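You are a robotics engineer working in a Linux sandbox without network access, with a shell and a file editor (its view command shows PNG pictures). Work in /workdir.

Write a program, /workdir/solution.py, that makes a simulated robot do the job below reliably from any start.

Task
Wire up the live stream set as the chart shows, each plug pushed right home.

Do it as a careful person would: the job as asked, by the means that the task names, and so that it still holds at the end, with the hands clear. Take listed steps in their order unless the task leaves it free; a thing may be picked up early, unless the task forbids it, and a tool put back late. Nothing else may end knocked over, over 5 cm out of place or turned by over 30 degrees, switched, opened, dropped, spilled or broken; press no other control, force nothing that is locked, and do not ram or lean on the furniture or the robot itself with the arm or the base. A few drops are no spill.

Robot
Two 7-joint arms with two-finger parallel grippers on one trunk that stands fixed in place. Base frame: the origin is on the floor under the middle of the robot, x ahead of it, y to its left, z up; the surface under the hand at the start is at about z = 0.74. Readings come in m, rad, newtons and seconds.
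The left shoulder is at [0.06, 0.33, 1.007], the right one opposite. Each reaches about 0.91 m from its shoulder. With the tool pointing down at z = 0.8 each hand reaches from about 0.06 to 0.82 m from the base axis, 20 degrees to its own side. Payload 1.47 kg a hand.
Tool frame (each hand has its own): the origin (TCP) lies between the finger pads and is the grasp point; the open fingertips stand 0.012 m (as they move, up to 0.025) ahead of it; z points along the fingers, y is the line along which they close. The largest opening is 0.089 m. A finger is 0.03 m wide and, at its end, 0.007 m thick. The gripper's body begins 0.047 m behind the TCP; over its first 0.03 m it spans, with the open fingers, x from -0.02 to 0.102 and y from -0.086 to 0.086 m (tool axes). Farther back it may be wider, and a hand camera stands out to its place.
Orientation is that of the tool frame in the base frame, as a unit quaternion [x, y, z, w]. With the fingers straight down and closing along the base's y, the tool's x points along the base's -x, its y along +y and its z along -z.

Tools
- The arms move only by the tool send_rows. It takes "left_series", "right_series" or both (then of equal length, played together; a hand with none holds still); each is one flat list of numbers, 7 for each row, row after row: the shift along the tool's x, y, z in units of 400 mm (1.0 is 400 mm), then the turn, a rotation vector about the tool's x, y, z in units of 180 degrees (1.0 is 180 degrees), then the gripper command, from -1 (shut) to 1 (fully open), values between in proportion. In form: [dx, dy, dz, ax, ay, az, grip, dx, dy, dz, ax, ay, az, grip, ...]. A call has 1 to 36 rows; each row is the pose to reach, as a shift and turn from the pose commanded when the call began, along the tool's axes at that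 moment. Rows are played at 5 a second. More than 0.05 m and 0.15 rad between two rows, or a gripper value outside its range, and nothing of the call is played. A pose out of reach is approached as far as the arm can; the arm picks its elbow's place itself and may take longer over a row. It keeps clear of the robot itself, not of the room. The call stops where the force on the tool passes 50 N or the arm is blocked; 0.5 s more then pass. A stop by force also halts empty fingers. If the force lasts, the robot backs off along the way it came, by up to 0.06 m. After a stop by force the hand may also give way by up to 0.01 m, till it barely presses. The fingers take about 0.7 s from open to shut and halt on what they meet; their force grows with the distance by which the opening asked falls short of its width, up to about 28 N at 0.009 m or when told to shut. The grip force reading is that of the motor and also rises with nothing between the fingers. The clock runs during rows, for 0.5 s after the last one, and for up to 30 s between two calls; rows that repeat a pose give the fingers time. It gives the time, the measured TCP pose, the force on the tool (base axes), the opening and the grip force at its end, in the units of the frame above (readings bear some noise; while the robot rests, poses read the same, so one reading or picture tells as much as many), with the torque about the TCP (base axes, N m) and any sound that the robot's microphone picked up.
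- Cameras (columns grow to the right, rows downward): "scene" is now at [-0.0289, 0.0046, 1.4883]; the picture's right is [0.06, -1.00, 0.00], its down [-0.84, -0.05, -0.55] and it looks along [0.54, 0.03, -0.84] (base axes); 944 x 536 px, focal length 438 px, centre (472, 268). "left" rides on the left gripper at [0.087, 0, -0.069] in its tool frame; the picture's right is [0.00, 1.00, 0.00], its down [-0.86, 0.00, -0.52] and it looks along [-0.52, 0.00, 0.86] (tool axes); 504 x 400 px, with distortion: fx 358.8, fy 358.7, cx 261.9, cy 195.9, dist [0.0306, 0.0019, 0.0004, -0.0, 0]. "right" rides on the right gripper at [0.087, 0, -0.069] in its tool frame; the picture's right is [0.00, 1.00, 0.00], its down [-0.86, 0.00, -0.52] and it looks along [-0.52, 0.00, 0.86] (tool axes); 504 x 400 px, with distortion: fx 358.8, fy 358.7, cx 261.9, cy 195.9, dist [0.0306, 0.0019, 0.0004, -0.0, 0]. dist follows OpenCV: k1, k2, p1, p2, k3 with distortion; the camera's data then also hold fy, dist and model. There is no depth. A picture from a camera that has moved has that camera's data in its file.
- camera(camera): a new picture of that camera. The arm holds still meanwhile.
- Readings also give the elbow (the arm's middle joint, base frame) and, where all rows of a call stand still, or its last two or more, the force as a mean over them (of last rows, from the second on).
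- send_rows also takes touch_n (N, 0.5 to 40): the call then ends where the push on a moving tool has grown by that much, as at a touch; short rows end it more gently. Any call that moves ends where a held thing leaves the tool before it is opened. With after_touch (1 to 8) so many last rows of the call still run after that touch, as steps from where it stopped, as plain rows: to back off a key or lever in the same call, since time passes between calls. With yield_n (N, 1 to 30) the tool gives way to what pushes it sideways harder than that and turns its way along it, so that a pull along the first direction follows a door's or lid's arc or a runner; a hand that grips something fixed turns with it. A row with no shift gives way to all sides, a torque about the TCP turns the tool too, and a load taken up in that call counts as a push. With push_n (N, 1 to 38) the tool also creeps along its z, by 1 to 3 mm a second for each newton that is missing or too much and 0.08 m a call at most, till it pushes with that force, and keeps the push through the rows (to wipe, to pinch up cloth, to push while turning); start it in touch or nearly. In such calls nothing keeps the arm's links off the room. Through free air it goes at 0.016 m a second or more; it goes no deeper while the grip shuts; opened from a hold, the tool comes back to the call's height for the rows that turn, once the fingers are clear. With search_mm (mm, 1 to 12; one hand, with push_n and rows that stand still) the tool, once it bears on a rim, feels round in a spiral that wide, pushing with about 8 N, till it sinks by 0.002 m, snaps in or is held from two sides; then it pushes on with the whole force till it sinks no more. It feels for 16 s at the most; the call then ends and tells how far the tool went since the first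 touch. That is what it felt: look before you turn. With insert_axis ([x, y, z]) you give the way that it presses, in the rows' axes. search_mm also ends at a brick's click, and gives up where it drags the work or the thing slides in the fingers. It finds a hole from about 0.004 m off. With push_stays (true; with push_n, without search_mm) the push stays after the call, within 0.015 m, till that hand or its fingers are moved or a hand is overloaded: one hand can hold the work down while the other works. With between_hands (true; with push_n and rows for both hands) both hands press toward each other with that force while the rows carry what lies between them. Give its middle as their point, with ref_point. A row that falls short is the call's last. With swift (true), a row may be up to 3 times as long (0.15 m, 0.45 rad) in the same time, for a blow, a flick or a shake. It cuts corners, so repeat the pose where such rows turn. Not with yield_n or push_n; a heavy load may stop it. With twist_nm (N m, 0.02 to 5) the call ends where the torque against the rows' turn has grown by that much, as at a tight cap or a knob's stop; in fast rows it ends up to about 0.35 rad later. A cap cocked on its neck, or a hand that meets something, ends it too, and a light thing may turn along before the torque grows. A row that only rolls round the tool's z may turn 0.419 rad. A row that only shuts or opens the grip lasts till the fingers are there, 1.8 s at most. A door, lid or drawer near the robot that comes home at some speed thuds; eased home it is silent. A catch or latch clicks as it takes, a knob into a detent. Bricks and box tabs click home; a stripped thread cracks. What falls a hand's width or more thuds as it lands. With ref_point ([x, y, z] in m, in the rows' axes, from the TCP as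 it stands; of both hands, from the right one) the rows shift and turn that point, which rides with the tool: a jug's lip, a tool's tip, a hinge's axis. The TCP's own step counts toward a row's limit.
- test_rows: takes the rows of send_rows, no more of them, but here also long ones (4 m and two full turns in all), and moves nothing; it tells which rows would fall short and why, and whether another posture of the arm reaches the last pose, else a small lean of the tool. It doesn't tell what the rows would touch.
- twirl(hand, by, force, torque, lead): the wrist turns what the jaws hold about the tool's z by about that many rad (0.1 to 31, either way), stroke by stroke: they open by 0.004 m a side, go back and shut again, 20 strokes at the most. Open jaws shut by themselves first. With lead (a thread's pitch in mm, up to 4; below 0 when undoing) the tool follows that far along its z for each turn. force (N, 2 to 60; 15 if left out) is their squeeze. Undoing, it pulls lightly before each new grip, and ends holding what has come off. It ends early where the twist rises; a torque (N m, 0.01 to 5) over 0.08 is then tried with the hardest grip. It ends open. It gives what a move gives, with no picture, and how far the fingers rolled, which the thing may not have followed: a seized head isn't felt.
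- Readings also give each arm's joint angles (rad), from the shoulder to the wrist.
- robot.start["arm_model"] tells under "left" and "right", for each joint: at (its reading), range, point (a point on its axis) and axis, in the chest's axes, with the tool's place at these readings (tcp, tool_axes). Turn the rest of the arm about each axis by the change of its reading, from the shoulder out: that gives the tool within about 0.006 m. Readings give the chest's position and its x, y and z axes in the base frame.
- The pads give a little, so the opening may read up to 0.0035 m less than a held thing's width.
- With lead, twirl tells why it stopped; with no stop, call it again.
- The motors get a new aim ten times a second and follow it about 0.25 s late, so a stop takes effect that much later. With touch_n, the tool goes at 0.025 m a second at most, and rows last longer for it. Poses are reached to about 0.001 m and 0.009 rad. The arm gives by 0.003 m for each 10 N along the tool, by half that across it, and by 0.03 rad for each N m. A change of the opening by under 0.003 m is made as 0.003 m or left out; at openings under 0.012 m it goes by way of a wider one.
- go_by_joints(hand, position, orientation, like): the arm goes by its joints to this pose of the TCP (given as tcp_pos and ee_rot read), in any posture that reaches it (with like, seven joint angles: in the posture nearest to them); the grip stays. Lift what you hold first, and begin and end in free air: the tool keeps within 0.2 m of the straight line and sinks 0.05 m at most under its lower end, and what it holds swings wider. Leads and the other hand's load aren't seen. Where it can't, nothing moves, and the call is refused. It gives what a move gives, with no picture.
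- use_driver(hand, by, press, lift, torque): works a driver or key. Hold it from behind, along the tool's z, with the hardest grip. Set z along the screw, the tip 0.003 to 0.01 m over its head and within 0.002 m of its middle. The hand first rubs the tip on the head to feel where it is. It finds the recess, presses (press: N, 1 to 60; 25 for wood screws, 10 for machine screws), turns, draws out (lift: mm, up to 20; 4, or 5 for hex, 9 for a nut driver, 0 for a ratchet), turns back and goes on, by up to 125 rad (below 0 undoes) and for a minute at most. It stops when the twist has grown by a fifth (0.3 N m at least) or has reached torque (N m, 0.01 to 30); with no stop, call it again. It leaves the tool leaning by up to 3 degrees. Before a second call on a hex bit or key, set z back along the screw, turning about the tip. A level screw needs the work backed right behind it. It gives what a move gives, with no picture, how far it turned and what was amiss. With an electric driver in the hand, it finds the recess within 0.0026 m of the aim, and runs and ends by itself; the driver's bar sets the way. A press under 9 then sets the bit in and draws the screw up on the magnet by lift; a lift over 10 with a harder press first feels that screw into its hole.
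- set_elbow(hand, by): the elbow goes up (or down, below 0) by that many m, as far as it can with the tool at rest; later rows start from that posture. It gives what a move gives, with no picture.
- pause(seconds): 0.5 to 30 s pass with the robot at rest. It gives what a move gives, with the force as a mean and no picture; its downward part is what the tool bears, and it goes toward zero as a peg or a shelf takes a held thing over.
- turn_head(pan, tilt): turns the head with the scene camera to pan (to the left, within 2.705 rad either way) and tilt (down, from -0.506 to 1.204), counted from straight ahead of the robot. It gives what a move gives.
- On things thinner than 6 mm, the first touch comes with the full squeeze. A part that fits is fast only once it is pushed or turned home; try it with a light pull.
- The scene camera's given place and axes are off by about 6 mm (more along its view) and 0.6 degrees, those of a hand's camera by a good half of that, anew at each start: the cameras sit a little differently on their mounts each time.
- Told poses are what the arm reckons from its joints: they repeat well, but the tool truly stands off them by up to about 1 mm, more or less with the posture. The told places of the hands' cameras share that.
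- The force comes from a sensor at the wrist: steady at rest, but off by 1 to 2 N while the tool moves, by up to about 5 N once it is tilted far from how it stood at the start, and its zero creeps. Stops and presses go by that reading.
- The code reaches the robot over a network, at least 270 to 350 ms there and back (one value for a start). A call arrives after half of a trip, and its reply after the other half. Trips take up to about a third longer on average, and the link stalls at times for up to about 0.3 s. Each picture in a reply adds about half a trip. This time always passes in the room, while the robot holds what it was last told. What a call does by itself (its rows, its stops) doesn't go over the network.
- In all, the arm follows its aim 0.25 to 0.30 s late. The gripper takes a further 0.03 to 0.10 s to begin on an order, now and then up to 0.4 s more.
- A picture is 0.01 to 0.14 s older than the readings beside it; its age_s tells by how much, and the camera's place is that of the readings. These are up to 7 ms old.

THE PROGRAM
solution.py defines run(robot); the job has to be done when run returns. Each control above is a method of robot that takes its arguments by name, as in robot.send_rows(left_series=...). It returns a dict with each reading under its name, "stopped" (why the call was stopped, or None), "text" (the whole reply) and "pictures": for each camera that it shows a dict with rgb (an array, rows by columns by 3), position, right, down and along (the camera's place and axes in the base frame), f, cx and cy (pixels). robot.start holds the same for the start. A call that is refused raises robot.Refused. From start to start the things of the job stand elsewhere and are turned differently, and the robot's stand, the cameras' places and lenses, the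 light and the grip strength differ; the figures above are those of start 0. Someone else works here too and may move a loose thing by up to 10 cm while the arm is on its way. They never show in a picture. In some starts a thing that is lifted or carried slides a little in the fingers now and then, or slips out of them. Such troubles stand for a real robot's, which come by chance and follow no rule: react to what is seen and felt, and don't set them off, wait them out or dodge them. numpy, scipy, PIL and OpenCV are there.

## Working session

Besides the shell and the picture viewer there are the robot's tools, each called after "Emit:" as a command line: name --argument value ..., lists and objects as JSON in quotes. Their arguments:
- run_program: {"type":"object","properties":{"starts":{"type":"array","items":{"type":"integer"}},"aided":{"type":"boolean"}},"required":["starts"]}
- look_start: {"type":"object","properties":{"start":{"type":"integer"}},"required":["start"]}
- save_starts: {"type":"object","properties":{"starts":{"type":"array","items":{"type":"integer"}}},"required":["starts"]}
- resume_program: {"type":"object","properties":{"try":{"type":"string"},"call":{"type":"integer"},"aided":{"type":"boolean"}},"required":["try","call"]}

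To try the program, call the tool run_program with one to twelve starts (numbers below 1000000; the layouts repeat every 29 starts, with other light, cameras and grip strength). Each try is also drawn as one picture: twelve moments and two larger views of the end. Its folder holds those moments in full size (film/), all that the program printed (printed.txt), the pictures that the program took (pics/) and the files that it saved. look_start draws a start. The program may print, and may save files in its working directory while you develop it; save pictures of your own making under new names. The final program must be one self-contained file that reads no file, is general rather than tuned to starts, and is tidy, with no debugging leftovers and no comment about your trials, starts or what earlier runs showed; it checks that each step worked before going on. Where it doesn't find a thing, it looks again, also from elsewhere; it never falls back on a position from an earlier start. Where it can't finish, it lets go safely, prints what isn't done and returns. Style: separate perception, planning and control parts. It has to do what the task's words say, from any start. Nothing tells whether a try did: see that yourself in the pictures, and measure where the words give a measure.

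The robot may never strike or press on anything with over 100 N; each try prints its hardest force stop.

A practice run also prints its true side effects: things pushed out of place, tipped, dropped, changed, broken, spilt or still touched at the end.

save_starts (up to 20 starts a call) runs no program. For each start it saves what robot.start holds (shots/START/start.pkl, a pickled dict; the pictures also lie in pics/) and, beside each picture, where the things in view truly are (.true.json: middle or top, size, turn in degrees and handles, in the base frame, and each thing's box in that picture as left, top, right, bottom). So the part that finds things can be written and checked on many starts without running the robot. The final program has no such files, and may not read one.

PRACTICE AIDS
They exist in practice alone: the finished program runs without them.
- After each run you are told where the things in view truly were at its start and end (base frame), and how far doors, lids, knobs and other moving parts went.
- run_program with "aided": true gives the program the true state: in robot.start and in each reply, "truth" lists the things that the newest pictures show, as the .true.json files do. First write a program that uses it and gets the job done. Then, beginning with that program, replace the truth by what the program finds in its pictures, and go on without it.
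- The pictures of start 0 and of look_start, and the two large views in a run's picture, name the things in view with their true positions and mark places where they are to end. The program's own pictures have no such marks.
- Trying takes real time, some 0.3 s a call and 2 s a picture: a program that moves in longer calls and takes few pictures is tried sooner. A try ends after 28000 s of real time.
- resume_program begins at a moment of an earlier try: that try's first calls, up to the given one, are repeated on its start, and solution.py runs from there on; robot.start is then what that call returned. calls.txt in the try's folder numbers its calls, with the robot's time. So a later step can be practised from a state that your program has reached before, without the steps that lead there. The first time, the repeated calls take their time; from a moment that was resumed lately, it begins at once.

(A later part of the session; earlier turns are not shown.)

View /workdir/v/a.png

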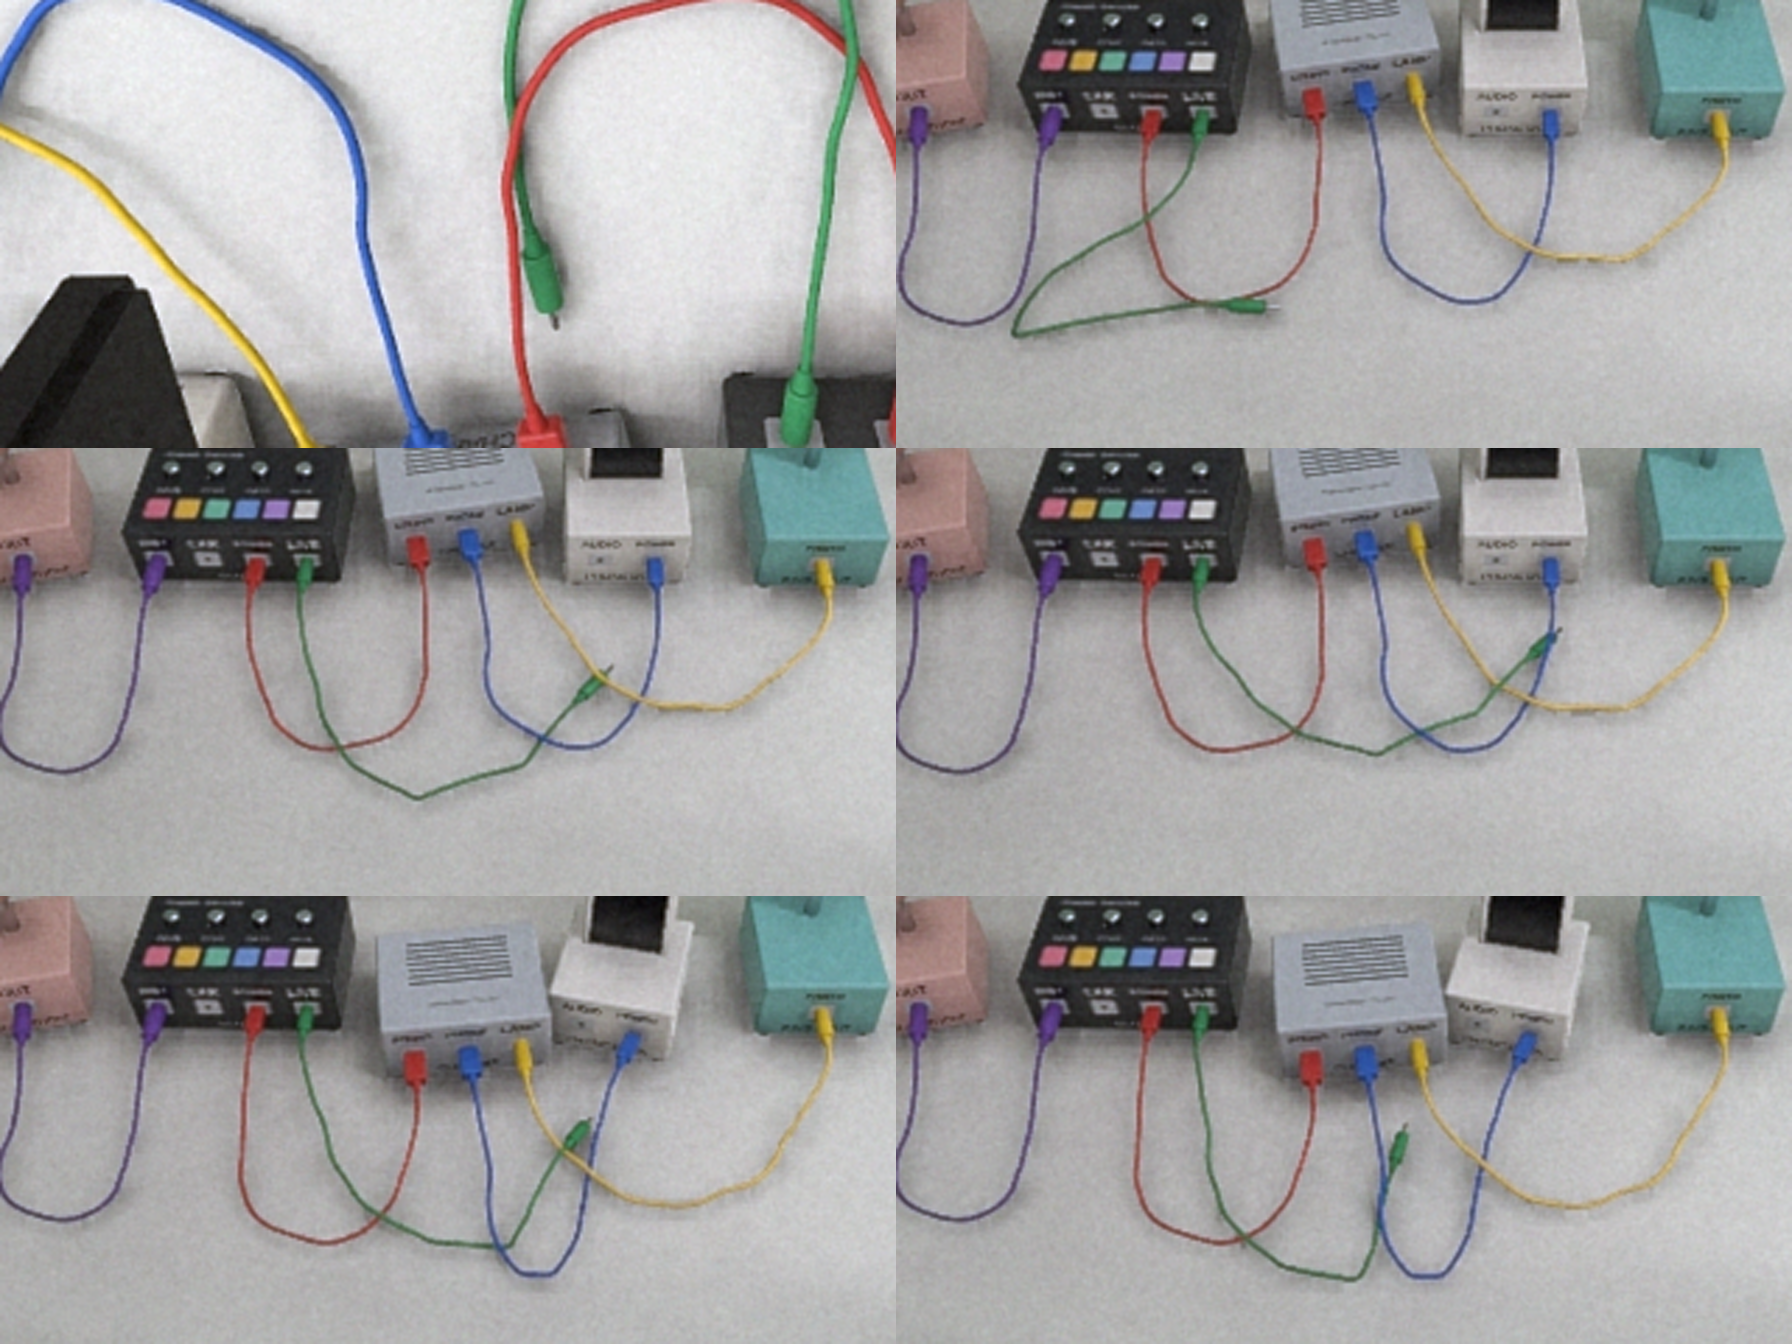

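View /workdir/v/b.png

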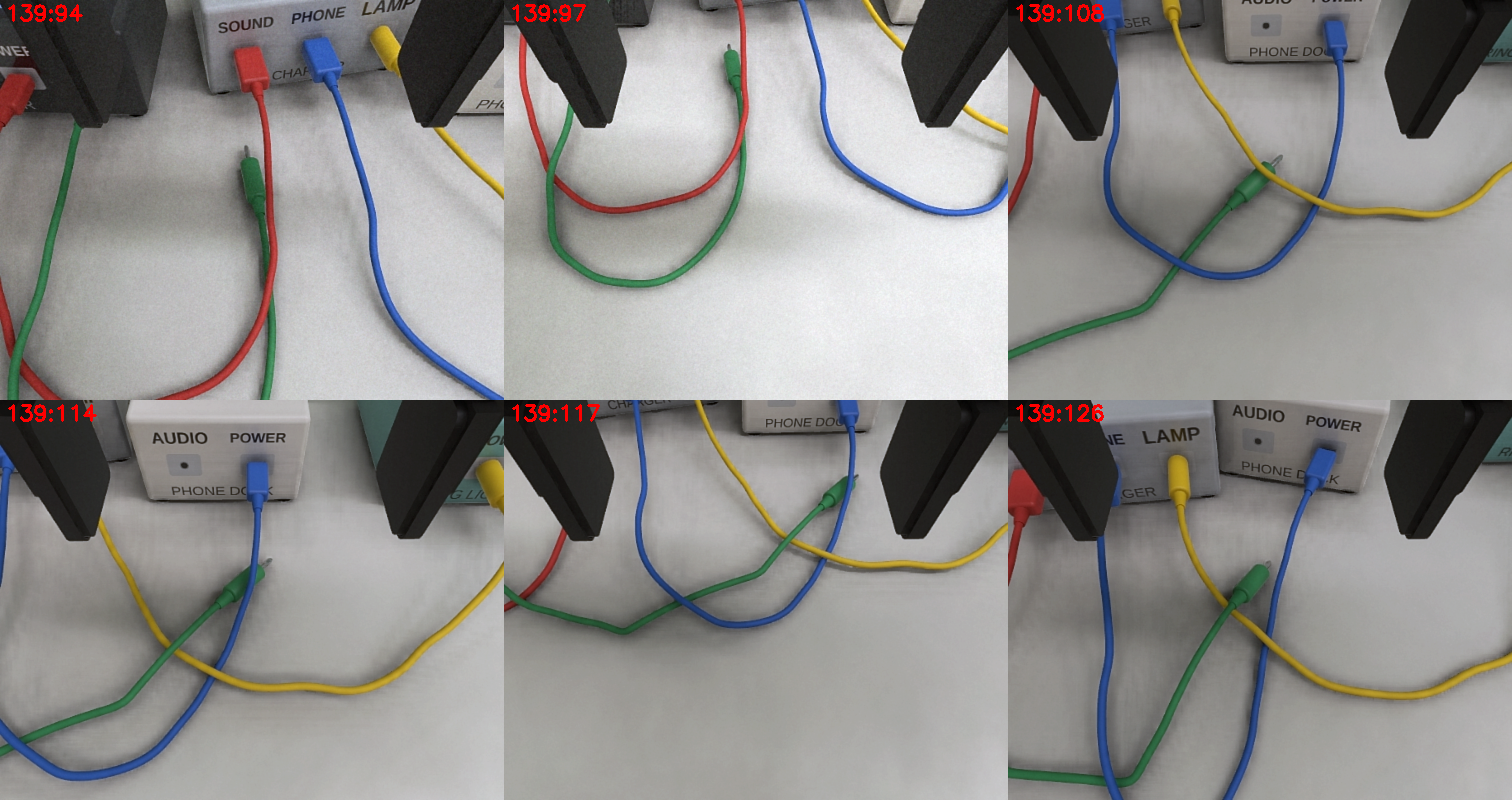

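```bash
cd /workdir && cp -r src src_run036 && wc -l src/*.py && cat src/p0_models.py && cat src/p4_planning.py
```

```text
   250 src/p0_models.py
   179 src/p1_camera.py
   289 src/p2_devices.py
   218 src/p3_plugs.py
   405 src/p4_planning.py
   782 src/p5_control.py
  2123 total
"""Wire up the live stream set as its chart shows, each plug pushed right home.

The file has four parts: models (what the things look like), perception
(pictures in, poses out), planning (geometry only) and control (robot moves).
Lengths are in metres and angles in radians unless a name says otherwise.
"""
from collections import Counter
from contextlib import suppress
from dataclasses import dataclass, replace
from functools import cached_property, lru_cache
from itertools import islice, permutations, product

import cv2
import numpy as np
from PIL import Image, ImageDraw, ImageFont
from scipy.ndimage import map_coordinates
from scipy.optimize import least_squares
from scipy.spatial import KDTree
from scipy.spatial.transform import Rotation

# =============================================================================
# Models
# =============================================================================

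MM = 1e-3
DEG = np.pi / 180
UP = np.array([0.0, 0.0, 1.0])
TABLE_Z = 0.74
HANDS = ("left", "right")
SIDE = {"left": 1.0, "right": -1.0}
SHOULDER = {hand: np.array([0.06, 0.33 * side, 1.007]) for hand, side in SIDE.items()}

MAX_OPENING = 0.089
FINGER_LENGTH = 0.025        # from the TCP to the tips of nearly shut fingers
FINGER_WIDTH = 0.030
FINGER_THICKNESS = 0.007
FINGER_END = {0.089: 9.63 * MM, 0.040: 21.51 * MM, 0.015: 22.5 * MM}   # as seen, along tool z, by opening
# A finger and its linkage as boxes, in mm: across its width, out from its pad, back from its end.
FINGER_BOXES = (((-16, 16), (0, 7.5), (0, 40)), ((-8, 8), (0, 14.5), (11, 50)),
                ((-8, 9), (4, 23), (46, 60)), ((-8, 8), (6, 34), (60, 80)))
# The outline of a finger's linkage, as its camera sees it; measured in the same way.
LINKAGE_OUTLINE = ((9, 6, 33), (9, 16, 34), (9, 19, 39), (9, 26, 50), (9, 6, 50))


@dataclass(frozen=True)
class PlugKind:
    """A plug's shape. Its frame sits at the shoulder, x along the pin, z up."""
    name: str
    length: float
    width: float
    height: float
    rounding: float
    pin_length: float
    pin_width: float
    pin_height: float

    @property
    def is_round(self):
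        return self.width == self.height


JACK = PlugKind("jack", *np.array([35.0, 15.0, 15.0, 0.2, 30.0, 6.35, 6.35]) * MM)
MINI_JACK = PlugKind("mini jack", *np.array([27.3, 12.0, 12.0, 0.2, 14.0, 3.5, 3.5]) * MM)
BARREL = PlugKind("barrel", *np.array([29.0, 13.0, 13.0, 0.2, 9.5, 5.5, 5.5]) * MM)
USB_A = PlugKind("USB-A", *np.array([31.6, 18.0, 10.2, 2.4, 8.0, 12.0, 4.5]) * MM)
USB_C = PlugKind("USB-C", *np.array([27.4, 14.0, 9.6, 2.3, 6.0, 8.3, 2.5]) * MM)
SLEEVE_LENGTH = 11 * MM      # strain relief behind a plug's body
SLEEVE_RADII = (4.1 * MM, 2.9 * MM)
CORD_WIDTH, CORD_LENGTH = 4 * MM, 0.38
LEAD_COLOURS = {"purple": (0.71, 0.50, 1.0), "red": (1.0, 0.34, 0.31), "green": (0.45, 1.0, 0.63),
                "blue": (0.30, 0.54, 1.0), "yellow": (1.0, 0.84, 0.22)}


@dataclass(frozen=True)
class Socket:
    label: str
    kind: PlugKind
    offset: float            # to the right of the front's middle
    label_size: tuple        # width and height of its lettering, in mm


@dataclass(frozen=True)
class DeviceKind:
    name: str
    width: float
    depth: float
    fittings: tuple          # what stands on its base: from and to how far behind the front, width, height
    name_width_mm: float
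    colour: tuple            # of the front, relative to the table top
    sockets: tuple

    def socket(self, label):
        return next(s for s in self.sockets if s.label == label)


DEVICES = {d.name: d for d in (
    DeviceKind("microphone", 0.100, 0.11, ((0.04, 0.11, 0.06, 0.25),), 72.6, (0.98, 0.77, 0.76), (
        Socket("OUT", JACK, 0.0, (26.7, 8.9)),)),
    DeviceKind("mixer", 0.185, 0.12, ((0.019, 0.044, 0.154, 0.07), (0.064, 0.082, 0.14, 0.082)),
               33.6, (0.25, 0.25, 0.26), (
        Socket("MIC", JACK, -66 * MM, (22.3, 9.1)),
        Socket("EAR", MINI_JACK, -22 * MM, (26.0, 9.1)),
        Socket("POWER", USB_C, 22 * MM, (33.1, 6.7)),
        Socket("LIVE", MINI_JACK, 66 * MM, (27.5, 9.1)))),
    DeviceKind("charger", 0.145, 0.12, (), 53.4, (0.71, 0.72, 0.75), (
        Socket("SOUND", USB_A, -46 * MM, (34.6, 7.0)),
        Socket("PHONE", USB_A, 0.0, (33.8, 7.0)),
        Socket("LAMP", BARREL, 46 * MM, (33.7, 8.5)))),
    DeviceKind("phone dock", 0.110, 0.12, ((0.06, 0.12, 0.08, 0.21),), 72.3, (0.86, 0.84, 0.83), (
        Socket("AUDIO", MINI_JACK, -24 * MM, (34.7, 7.7)),
        Socket("POWER", USB_C, 24 * MM, (33.1, 6.7)))),
    DeviceKind("ring light", 0.110, 0.13, ((0.068, 0.13, 0.20, 0.38),), 61.1, (0.48, 0.71, 0.70), (
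        Socket("POWER", BARREL, 0.0, (33.1, 6.7)),)),
)}
FRONT_BOTTOM, FRONT_TOP = 5.2 * MM, 65 * MM      # heights above the table
NAME_HEIGHT, SOCKET_HEIGHT, LABEL_HEIGHT = 12.6 * MM, 34 * MM, 53.8 * MM
PLATE_SIZE = (22.4 * MM, 17 * MM)
HOLE_MARGIN = 0.6 * MM


@dataclass(frozen=True)
class Link:
    """One end of a lead, and the socket that it belongs in."""
    lead: str
    device: str
    label: str

    @property
    def kind(self):
        return DEVICES[self.device].socket(self.label).kind

    @property
    def mate(self):
        """The link at the lead's other end."""
        return next(other for other in CHART if other.lead == self.lead and other != self)

    def __str__(self):
        return f"{self.lead} lead to {self.device} {self.label}"


# The chart. Short spans and inner ends come first, so that the wiring stays out of the hands' way.
CHART = (Link("purple", "mixer", "MIC"), Link("purple", "microphone", "OUT"),
         Link("red", "charger", "SOUND"), Link("red", "mixer", "POWER"),
         Link("blue", "charger", "PHONE"), Link("blue", "phone dock", "POWER"),
         Link("yellow", "charger", "LAMP"), Link("yellow", "ring light", "POWER"),
         Link("green", "mixer", "LIVE"), Link("green", "phone dock", "AUDIO"))


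def unit(vector):
    return vector / np.linalg.norm(vector, axis=-1, keepdims=True)


def wrap(angle):
    return (angle + np.pi) % (2 * np.pi) - np.pi


def heading(yaw):
    return np.array([np.cos(yaw), np.sin(yaw), 0.0])


def turn(yaw=0.0, pitch=0.0, roll=0.0):
    """Rotation matrix; a positive pitch dips the x axis."""
    return Rotation.from_euler("ZYX", [yaw, pitch, roll]).as_matrix()


def box_corners(*ranges):
    return np.stack(np.meshgrid(*ranges), axis=-1).reshape(-1, 3)


def box_points(ranges, counts):
    """A grid of points that fills a box, with so many along each axis."""
    return box_corners(*(np.linspace(*ends, count) for ends, count in zip(ranges, counts)))


@dataclass(frozen=True, eq=False)
class Pose:
    """A frame: its origin and its axes (the columns)."""
    pos: np.ndarray
    axes: np.ndarray

    def __matmul__(self, other):
        return Pose(self.to_outer(other.pos), self.axes @ other.axes)

    def inverse(self):
        return Pose(-self.pos @ self.axes, self.axes.T)

    def to_outer(self, points):
        return self.pos + np.asarray(points) @ self.axes.T

    def to_inner(self, points):
        return (np.asarray(points) - self.pos) @ self.axes

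    def shifted(self, step):
        return Pose(self.pos + step, self.axes)

    def ahead(self, distance, left=0.0, up=0.0):
        return Pose(self.to_outer([distance, left, up]), self.axes)

    def nudged(self, change):
        """Shifted and turned by six numbers along its own axes."""
        return self @ Pose(np.asarray(change[:3], float), Rotation.from_rotvec(change[3:]).as_matrix())

    def rolled(self, angle):
        return self.nudged([0.0, 0.0, 0.0, angle, 0.0, 0.0])

    def change_to(self, other):
        """The six numbers that nudge this pose onto the other."""
        return np.r_[self.to_inner(other.pos), Rotation.from_matrix(self.axes.T @ other.axes).as_rotvec()]

    @property
    def yaw(self):
        return float(np.arctan2(self.axes[1, 0], self.axes[0, 0]))


@dataclass(frozen=True, eq=False)
class Device:
    """A device on the table: the middle of its front and the way into it."""
    kind: DeviceKind
    x: float
    y: float
    yaw: float

    def front_point(self, right, height):
        right, height = np.broadcast_arrays(right, height)
        return (np.array([self.x, self.y, TABLE_Z]) + right[..., None] * heading(self.yaw - np.pi / 2)
                + height[..., None] * UP)

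    def seat(self, label):
        """The pose of a plug that is right home in this socket."""
        return Pose(self.front_point(self.kind.socket(label).offset, SOCKET_HEIGHT), turn(self.yaw))

    def moved(self, ahead, left):
        return Device(self.kind, *self.frame.ahead(ahead, left).pos[:2], self.yaw)

    @cached_property
    def frame(self):
        return Pose(self.front_point(0.0, 0.0), turn(self.yaw))

    @cached_property
    def boxes(self):
        """The base and then its fittings, each as its lowest and highest corner in the device's frame."""
        parts = ((0.0, self.kind.depth, self.kind.width, FRONT_TOP), *self.kind.fittings)
        return np.array([[(near, -width / 2, 0.0), (far, width / 2, height)] for near, far, width, height in parts])

    def distance(self, points):
        """How far the nearest of some points is from the device."""
        local = self.frame.to_inner(points)
        return min(np.linalg.norm(local - np.clip(local, low, high), axis=-1).min() for low, high in self.boxes)


# =============================================================================
# Planning
#
# A hand's pose has its origin at the TCP, x where a held plug points and z up the wrist.
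# =============================================================================

TRAVEL_Z = TABLE_Z + 0.082 + FINGER_LENGTH       # the finger ends then pass over the devices' bases
CAMERA_IN_HAND = np.array([-0.087, 0.0, 0.069])
PLUG_LOOKS = ((-0.125, 0.0, 0.19), (-0.055, 0.045, 0.18), (-0.055, -0.045, 0.18))    # of the camera, from a plug
LEANS = (0.0, 8 * DEG, 15 * DEG)                 # leaning the fingers forward lengthens the reach
TILTS = (-5 * DEG, 30 * DEG)                     # how far a hand may follow a plug that points up or down
SKEWS = np.array([0, 10, -10, 20, -20, 30, -30]) * DEG      # of the fingers, against a plug
FIRM_SETBACKS = (5 * MM, 8 * MM, 11 * MM)        # of the fingers' front edges, behind a plug's shoulder
LOOSE_SETBACKS = tuple(np.array([0, -6, -12, -18, 17, 23, 29]) * MM)
TAUT_SPAN = 0.22                                 # between sockets farther apart, a cord has little slack
HAND_MARGIN = 5 * MM                             # the least room between the two hands
# Where to try for a socket, to the left of and above its middle: a held plug droops a little.
AIM_OFFSETS = np.array([(0, 0.6), (0, 2.1), (1.6, 0.4), (-1.6, 0.4), (0, -1), (0, 3.5), (1.8, 2.2), (-1.8, 2.2),
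                        (1.8, -1.5), (-1.8, -1.5)]) * MM


def hand_for(place):
    return "left" if place[1] > 0 else "right"


def level_hand(place, yaw=0.0):
    return Pose(np.array(place, float), turn(yaw))


def parking_pose(hand):
    return level_hand([0.30, 0.50 * SIDE[hand], 0.98], 65 * DEG * SIDE[hand])


def raised(pose):
    return pose.shifted(UP * max(TRAVEL_Z - pose.pos[2], 0.0))


@lru_cache(maxsize=None)
def hand_points(opening):
    """Points on the outside of a hand: its fingers, its body, its camera and its wrist."""
    fingers = [box_points(box, (4, 2, 3)) * MM * [-1, side, 1] + [0, side * opening / 2, -FINGER_LENGTH]
               for box in FINGER_BOXES for side in (1, -1)]
    half_width = max(0.042 + opening / 2, 0.053)
    knuckles = box_points(((-0.009, 0.009), (-half_width, half_width), (0.038, 0.05)), (2, 9, 2))
    body = box_points(((-0.02, 0.02), (-0.05, 0.05), (0.057, 0.079)), (3, 9, 3))
    camera = box_points(((-0.11, -0.07), (-0.016, 0.016), (0.055, 0.1)), (4, 3, 4))
    strut = np.linspace((-0.1, 0.0, 0.11), (-0.045, 0.0, 0.135), 5)
    wrist = [np.interp(height, (0.14, 0.16), (0.054, 0.047)) * heading(yaw) + height * UP
             for yaw in np.arange(18) * 20 * DEG for height in np.linspace(0.079, 0.3, 12)]
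    return np.vstack([*fingers, knuckles, body, camera, strut, wrist])


def clearance(pose, opening, devices):
    points = pose.to_outer(hand_points(round(opening, 3)))
    return min((device.distance(points) for device in devices), default=np.inf)


def kept_clear(pose, devices):
    """A pose, drawn back toward the robot as far as it takes to keep the open hand off the devices."""
    while clearance(pose, MAX_OPENING, devices) < 8 * MM:
        pose = pose.shifted([-5 * MM, 0.0, 0.0])
    return pose


def hand_angles(hand, pose):
    """Yaw, pitch and roll, with the yaw in the range that this wrist can turn through."""
    angles = Rotation.from_matrix(pose.axes).as_euler("ZYX")
    middle = 80 * DEG * SIDE[hand]
    return np.r_[middle + wrap(angles[0] - middle), angles[1:]]


def interpolate(hand, poses, step, turn_step=0.12):
    """The poses after the first, with as many between them as the steps call for."""
    path = []
    for start, end in zip(poses, poses[1:]):
        first, shift = hand_angles(hand, start), end.pos - start.pos
        swing = hand_angles(hand, end) - first
        count = int(max(np.linalg.norm(shift) / step, np.linalg.norm(swing) / turn_step)) + 1
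        path += [Pose(start.pos + share * shift, turn(*(first + share * swing)))
                 for share in np.arange(1, count + 1) / count]
    return path


def route(hand, start, goal, devices):
    """Waypoints: up, across in front of the devices, and down."""
    across = interpolate(hand, [raised(start), raised(goal)], 0.038, 0.115)[:-1]
    return [raised(start), *(kept_clear(pose, devices) for pose in across), raised(goal), goal]


def plug_look_pose(place, offset, devices):
    camera = np.r_[place[:2], TABLE_Z] + offset
    return kept_clear(level_hand(camera - CAMERA_IN_HAND), devices)


def front_look_pose(place, yaw, distance, devices):
    """Where an open hand sees a front from, a distance before a place on it."""
    return kept_clear(raised(level_hand(place, yaw).ahead(-distance)), devices)


def pair_up(links, plugs, devices):
    """Give each of a lead's loose plugs one of its empty sockets, so that the cord needn't cross itself."""
    count = min(len(links), len(plugs))

    def travel(order):
        return sum(np.sum((devices[link.device].seat(link.label).pos - plug.middle) ** 2)
                   for link, plug in zip(order, plugs))
    return list(zip(min(permutations(links, count), key=travel), plugs))


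def cord_course(first, second):
    """About where the cord comes to lie between two plugs: a curve that leaves both straight back."""
    share = np.linspace(0, 1, 40)[:, None]
    for pull in np.arange(0.02, 0.3, 0.01):
        a, b, c, d = first.tail, first.tail - pull * first.pose.axes[:, 0], second.tail - pull * second.pose.axes[:, 0], second.tail
< truncated lines 373-381 >
...)
    distances = [np.linalg.norm((course - plug.middle)[:, :2], axis=1).min() for plug in loose if plug.lead != first.lead]
    return float(np.exp(-(np.array(distances) / 0.028) ** 2).sum())


def fencing(first, second, errands):
    """How badly the cord between two plugs would hinder others by hanging taut across them, from 0 to 1.

    The errands are pairs of a loose plug and the seat that it belongs in. It is worst for one that has to get out.
    """
    right, left = sorted((first.pose.pos[1], second.pose.pos[1]))
    fenced = [0.5 if right < seat.pos[1] < left else 1.0 for plug, seat in errands
              if plug.lead != first.lead and right - 0.03 < plug.middle[1] < left + 0.03]
    return max(fenced, default=0.0) if left - right > TAUT_SPAN else 0.0


@dataclass(frozen=True, eq=False)
class Grasp:
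    pose: Pose               # of the hand
    opening: float           # with which the fingers go down
    hold: Pose               # the plug in the hand's frame, once the fingers have squared it up
    cost: float
    free: bool               # no other cord is in the fingers' way
    firm: bool               # fit to push the plug home with

    def hand_at(self, plug_pose):
        return plug_pose @ self.hold.inverse()


def finger_room(cords, width, needed):
    """The best gap for one finger beside a thing: (cost, gap, whether no cord is in its way).

    The cords are points seen from the middle of the fingers' ends, with y toward this finger. A lead that is off
    the table is held by a socket, and pressing on it would lever its plug out: the cost of that is infinite.
    """
    along, out, height = abs(cords[:, 0]), cords[:, 1] - width / 2, cords[:, 2]
    options = []
    for spare, cost in ((5 * MM, 0.0), (3.5 * MM, 0.3), (2.5 * MM, 0.8), (1.7 * MM, 1.5)):
        gap = needed + spare
        at_end = (along < FINGER_WIDTH / 2 + 1.5 * MM) & (out < gap + FINGER_THICKNESS + 1.5 * MM)
        at_joint = (along < 9 * MM) & (out < gap + 16 * MM) & (height > 10 * MM)
        blocking = height[(at_end | at_joint) & (out > -width / 2) & (height > -1.5 * MM)]
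        harmful = np.sum(blocking > 16 * MM) >= 5
        options.append((np.inf if harmful else cost + 0.5 * len(blocking), gap, len(blocking) < 5))
    return min(options)


def pinch(ends, width, skew, cords, lead):
    """How the fingers fit about a piece of a lead: (the hand's pose, its opening, a cost, whether they are free)."""
    own = ends.to_inner(cords[lead])
    local = np.vstack([own[abs(own[:, 1]) > width / 2 + 3 * MM],
                       *(ends.to_inner(points) for other, points in cords.items() if other != lead)])
    needed = FINGER_WIDTH / 2 * np.tan(abs(skew)) + width / 2 * (1 / np.cos(skew) - 1)
    (left_cost, left, left_free), (right_cost, right, right_free) = (
        finger_room(local * [1, side, 1], width, needed) for side in (1, -1))
    pose = ends.ahead(0.0, (left - right) / 2, FINGER_LENGTH)
    return pose, width + left + right, left_cost + right_cost, left_free and right_free


def body_grasps(plug, cords, lean):
    """All ways to take a plug by its body. The hand tilts with a plug that doesn't lie level."""
    pitch = -np.arcsin(plug.pose.axes[2, 0])
    tilt = np.clip(pitch, *TILTS)
    for skew, setback, lift in product(SKEWS, FIRM_SETBACKS + LOOSE_SETBACKS, (1.5 * MM, 4.8 * MM)):
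        behind = setback + FINGER_WIDTH / 2
        spot = Pose(plug.pose.to_outer([-behind, 0.0, 0.0]), turn(plug.pose.yaw + skew, tilt - lean))
        lowest = TABLE_Z + lift + abs(np.sin(tilt - lean)) * FINGER_WIDTH / 2
        depth = min((spot.pos[2] - lowest) / np.cos(tilt - lean), 6.5 * MM)      # of the fingers' ends, past its axis
        if depth > (0.5 * MM if plug.kind.is_round else -1.5 * MM):
            ends = spot.ahead(0.0, 0.0, -depth)
            pose, opening, cost, free = pinch(ends, plug.kind.width, skew, cords, plug.lead)
            hold = ends.ahead(0.0, 0.0, FINGER_LENGTH).inverse() @ Pose(spot.pos, turn(ends.yaw, pitch)).ahead(behind)
            cost += abs(skew) / (8 * DEG) + abs(setback - FIRM_SETBACKS[0]) / (4 * MM) + lift / (1.5 * MM)
            held = min(depth / np.tan(lean + 0.01) if plug.kind.is_round else np.inf, FINGER_WIDTH / 2)
            held += min(plug.kind.length - behind, FINGER_WIDTH / 2)
            firm = free and setback in FIRM_SETBACKS and abs(pitch - tilt) < 10 * DEG and held > 9 * MM
            yield Grasp(pose, opening, hold, cost, free, firm)


def cord_grasps(plug, cords):
    """All ways to take a plug by its cord, which is reckoned to pull straight."""
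    pieces = follow_cord(plug, cords[plug.lead])
    steps = np.diff([pose.pos[:2] for pose in (plug.pose, *pieces)], axis=0)
    for piece, behind in list(zip(pieces, np.cumsum(np.linalg.norm(steps, axis=1))))[1:]:
        pose, opening, cost, free = pinch(piece.ahead(0.0, 0.0, 0.5 * MM), CORD_WIDTH + 3 * MM, 0.0, cords, plug.lead)
        hold = level_hand([behind, 0.0, plug.kind.height / 2 - FINGER_LENGTH])
        yield Grasp(pose, opening, hold, cost + (behind - plug.kind.length / 2) / (6 * MM), free, False)


def shortlist(grasps, devices):
    """The best of some grasps for each turn of the wrist, as far as they keep off the devices; best first."""
    chosen = []
    for grasp in sorted(grasps, key=lambda grasp: (not grasp.free, grasp.cost)):
        if (grasp.cost < np.inf and all(abs(wrap(grasp.pose.yaw - other.pose.yaw)) > 8 * DEG for other in chosen)
                and clearance(grasp.pose, grasp.opening, devices) > 3 * MM):
            chosen.append(grasp)
    return chosen


def firm_grasps(plug, cords, devices, lean):
    return shortlist((grasp for grasp in body_grasps(plug, cords, lean) if grasp.firm), devices)


def loose_grasps(plug, cords, devices, by_cord):
    """Ways to take a plug that will do to move it, with the hand either way round."""
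    grasps = [*cord_grasps(plug, cords), *(() if by_cord else body_grasps(plug, cords, 0.0))]
    about = Pose(np.zeros(3), turn(np.pi))
    grasps += [replace(grasp, pose=grasp.pose @ about, hold=about @ grasp.hold, cost=grasp.cost + 4) for grasp in grasps]
    return shortlist((replace(grasp, firm=False) for grasp in grasps), devices)


def socket_grasp(kind, plug_pose, lean):
    """The way to take a plug that sticks in its socket."""
    ends = plug_pose.ahead(-FIRM_SETBACKS[0] - FINGER_WIDTH / 2, 0.0, -5 * MM).pos
    pose = Pose(ends, turn(plug_pose.yaw, -lean)).ahead(0.0, 0.0, FINGER_LENGTH)
    return Grasp(pose, kind.width + 0.012, pose.inverse() @ plug_pose, 0.0, True, True)


def lay_down_poses(plug, seat):
    """Where a plug might be put down: (cost, pose). Best before its socket, else back from where it lies."""
    def lying(pose):
        return Pose(np.r_[pose.pos[:2], TABLE_Z + plug.kind.height / 2], pose.axes)
    for ahead, left in product(np.arange(0.04, 0.23, 0.02), np.arange(-0.10, 0.101, 0.02)):
        yield np.hypot(ahead - 0.07, left), lying(seat.ahead(-plug.kind.pin_length - ahead, left))
    for back, swing in product(np.arange(0.04, 0.15, 0.02), np.arange(-60, 61, 15) * DEG):
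        yield 1 + abs(back - 0.08), lying(Pose(plug.pose.pos, turn(plug.pose.yaw + swing)).ahead(-back))


def resting_places(view, plug, grasp, seat, devices, anchor=None):
    """Poses for a held plug on a free part of the table; best first.

    The anchor is the lead's other plug, if that sits in a socket and mustn't be tugged at.
    """
    hand = grasp.hold.inverse().pos
    tether = CORD_LENGTH - 0.02 - max(abs(hand[0]) - plug.kind.length - SLEEVE_LENGTH, 0.0)
    room = np.vstack([table_grid(middle, reach, 2 * MM, 0.0)
                      for middle, reach in (((-0.015, 0.0), (0.033, 0.028)), (hand, (0.02, 0.028)))])

    def suits_anchor(pose):
        return (np.linalg.norm(raised(grasp.hand_at(pose)).pos - anchor.tail) < tether
                and np.linalg.norm((plug.at(pose).middle - anchor.tail)[:2]) > 0.05)
    others, places = view.any_lead(but=plug.lead), []
    for cost, pose in lay_down_poses(plug, seat):
        points = pose.to_outer(room)
        if (anchor is None or suits_anchor(pose)) and min(device.distance(points) for device in devices) > 0.015:
            taken = np.mean([view.sample(others, points + height * UP) > 0.25 for height in (0.0, 0.02)])
            places.append((cost + 5 * taken, pose))
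    return [pose for _, pose in sorted(places, key=lambda place: place[0])]


def would_hook(plug, cords):
    """Whether a cord lies across a plug's pin."""
    ahead, left, _ = plug.pose.to_inner(np.vstack(list(cords.values()))).T
    return np.sum((abs(left) < 6 * MM) & (ahead > -FIRM_SETBACKS[-1]) & (ahead < plug.kind.pin_length + 3 * MM)) > 10


def drawn_out(pose, plug, devices):
    """Where a hand goes first with a plug that it has taken, to draw it from under any cord instead of lifting that."""
    poses = (pose.shifted(0.012 * UP - distance * heading(plug.pose.yaw)) for distance in (0.05, 0.03))
    return next((drawn for drawn in poses if clearance(drawn, 0.03, devices) > 0.01), pose)


def over_table(pose):
    """A hand's pose at the height where its fingers just clear the table, also once they have opened a little."""
    return pose.shifted((TABLE_Z + 3 * MM - pose.to_outer(hand_points(0.02))[:, 2].min()) * UP)


def spare_reach(hand, pose):
    """About how much farther than to this pose an arm can stretch, from where its wrist would be."""
    x, y, z = pose.to_inner(SHOULDER[hand]) - 0.247 * UP
    return 0.635 - np.hypot(np.hypot(x, y) - 0.076, z)


def pressing_poses(hand, device, label):
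    """Ways to set the shut fingers on a device's top, leaning in from the hand's own side: (cost, pose).

    The nearer they are to the line on which the plug is pushed, the less the device can swing round.
    """
    kind, fingers = device.kind, hand_points(0.0)[hand_points(0.0)[:, 2] < -0.02]
    edge = kind.width / 2 - 10 * MM
    spots = box_points(((10 * MM, kind.depth - 0.02), (-edge, edge), (FRONT_TOP, FRONT_TOP)), (5, 7, 1))
    for bearing, lean, spin in product((90, 100, 110, 120, 130), (25, 40, 50, 58, 65), range(0, 151, 15)):
        tilt = Rotation.from_rotvec(lean * DEG * heading((bearing * SIDE[hand] + 90) * DEG))
        axes = tilt.as_matrix() @ turn(spin * DEG * SIDE[hand])
        ends = fingers @ axes.T
        lowest = ends[ends[:, 2] < ends[:, 2].min() + 2 * MM].mean(axis=0)
        for spot in spots:
            off_line = abs(spot[1] + kind.socket(label).offset)
            pose = Pose(device.frame.to_outer(spot) - lowest, axes)
            spare = spare_reach(hand, pose)
            if spare > 0:
                yield (off_line / 0.04 + abs(spot[0] - kind.depth / 2) / 0.06 + lean / 60 + spin / 180
                       + max(0.035 - spare, 0.0) / (8 * MM)), pose


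def waiting_pose(hand, device, devices):
    """Where a hand waits that is to hold a device: before the row, well to its own side of the other hand."""
    aside = max(device.y * SIDE[hand] + 0.32, 0.0)
    return level_hand([min(other.x for other in devices) - 0.10, aside * SIDE[hand], 0.90], 45 * DEG * SIDE[hand])


def approaches(hand, start, pose):
    """Ways to a pose on a device: from the start to a place before it, one beside it, one just over it, and onto it."""
    hover = pose.shifted(0.012 * UP)
    for beside in (hover.shifted([-0.02, 0.05 * SIDE[hand], 0.013]), hover.ahead(0.0, 0.0, 0.07)):
        yield [start, beside.shifted([-0.08, 0.0, 0.015]), beside, hover, pose]


def steadying_ways(hand, start, device, label, devices, other_hand):
    """Ways to poses in which a hand can hold a device down, clear of the points of the other hand; best first."""
    other_hand, hand_shape = KDTree(other_hand), hand_points(0.0)

    def room(pose):
        return other_hand.query(pose.to_outer(hand_shape), distance_upper_bound=0.05)[0].min()

    def fits(pose):
        points = pose.to_outer(hand_shape)
        return (points[:, 2].min() > TABLE_Z + 0.055 and points[:, 0].max() < device.x + device.kind.depth
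                and device.distance(points + 6 * MM * UP) > 4.5 * MM
                and all(other.distance(points[hand_shape[:, 2] > 0]) > 8 * MM for other in devices))

    def is_free(way):
        return all(room(step) > HAND_MARGIN and clearance(step, 0.0, devices) > 6 * MM
                   for step in interpolate(hand, way[:-1], 0.015))
    options = [(cost + max(0.03 - room(pose), 0.0) / (6 * MM), pose)
               for cost, pose in pressing_poses(hand, device, label) if fits(pose) and room(pose) > HAND_MARGIN]
    offered = []
    for _, pose in sorted(options, key=lambda option: option[0]):
        if all(np.linalg.norm(pose.change_to(other)[3:]) > 12 * DEG for other in offered):
            for way in islice(filter(is_free, approaches(hand, start, pose)), 1):
                offered.append(pose)
                yield way


def arm_give(hand, place):
    """How far an arm gives for each newton, as a matrix: most in the direction in which it swings sideways."""
    reach = place - SHOULDER[hand]
    axes = turn(np.arctan2(reach[1], reach[0]))
    return axes @ np.diag([0.42, 0.85, 0.3]) @ axes.T * MM


@dataclass(frozen=True)
class Effort:
    """How a plug is pushed."""
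    forces: tuple            # the next one is used after each stroke that gains little
    bearing: float           # a downward force on the plug, with which its device clings better to the table
    rocking: float           # as a share of the full swing
    creep: float             # how far the device may give way

    def bearing_on(self, kind):
        """A round plug binds when it is borne down on, as it is even by the hand's own sag."""
        return self.bearing - 3.0 * kind.is_round


GENTLE = Effort((9.0, 11.0), 0.0, 1.0, 1.5 * MM)
BEARING_DOWN = Effort((11.0, 14.0, 17.0, 20.0), 12.0, 1.0, 3 * MM)
STEADIED = Effort((14.0, 18.0, 22.0, 26.0, 26.0), 0.0, 0.5, 5 * MM)
UNSTEADIED = Effort((14.0, 17.0, 20.0, 23.0), 18.0, 0.5, 8 * MM)


def stroke(kind, start, load, advance, swings, rocking):
    """Poses of a plug that is pushed on while it is rocked, which eases it in before its device slides away.

    The push builds up at once by the load (a shift), and goes on evenly by the advance.
    """
    swing = rocking * np.array([0.195, 0.0, 0.0] if kind.is_round else [0.0, 0.06, 0.0])
    pivot, rows = 3.5 * MM, 8 * swings
    return [start.shifted(load * min(row / 3, 1.0)).ahead(pivot + advance * row / rows)
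            .nudged(np.r_[0.0, 0.0, 0.0, swing * np.sin(row * np.pi / 4)]).ahead(-pivot)
            for row in range(1, rows + 1)]


def rocked_poses(kind, plug_pose, rocking=1.0):
    """The farthest poses that pushing a plug home calls for."""
    return stroke(kind, plug_pose.ahead(8 * MM), 0.0, 0.0, 1, rocking)[1::4]


def has_entered(kind, gap):
    return gap < kind.pin_length - 1.5 * MM


def stays_in(kind, gap):
    return gap < kind.pin_length - (4.5 if kind.is_round else 3.0) * MM
```

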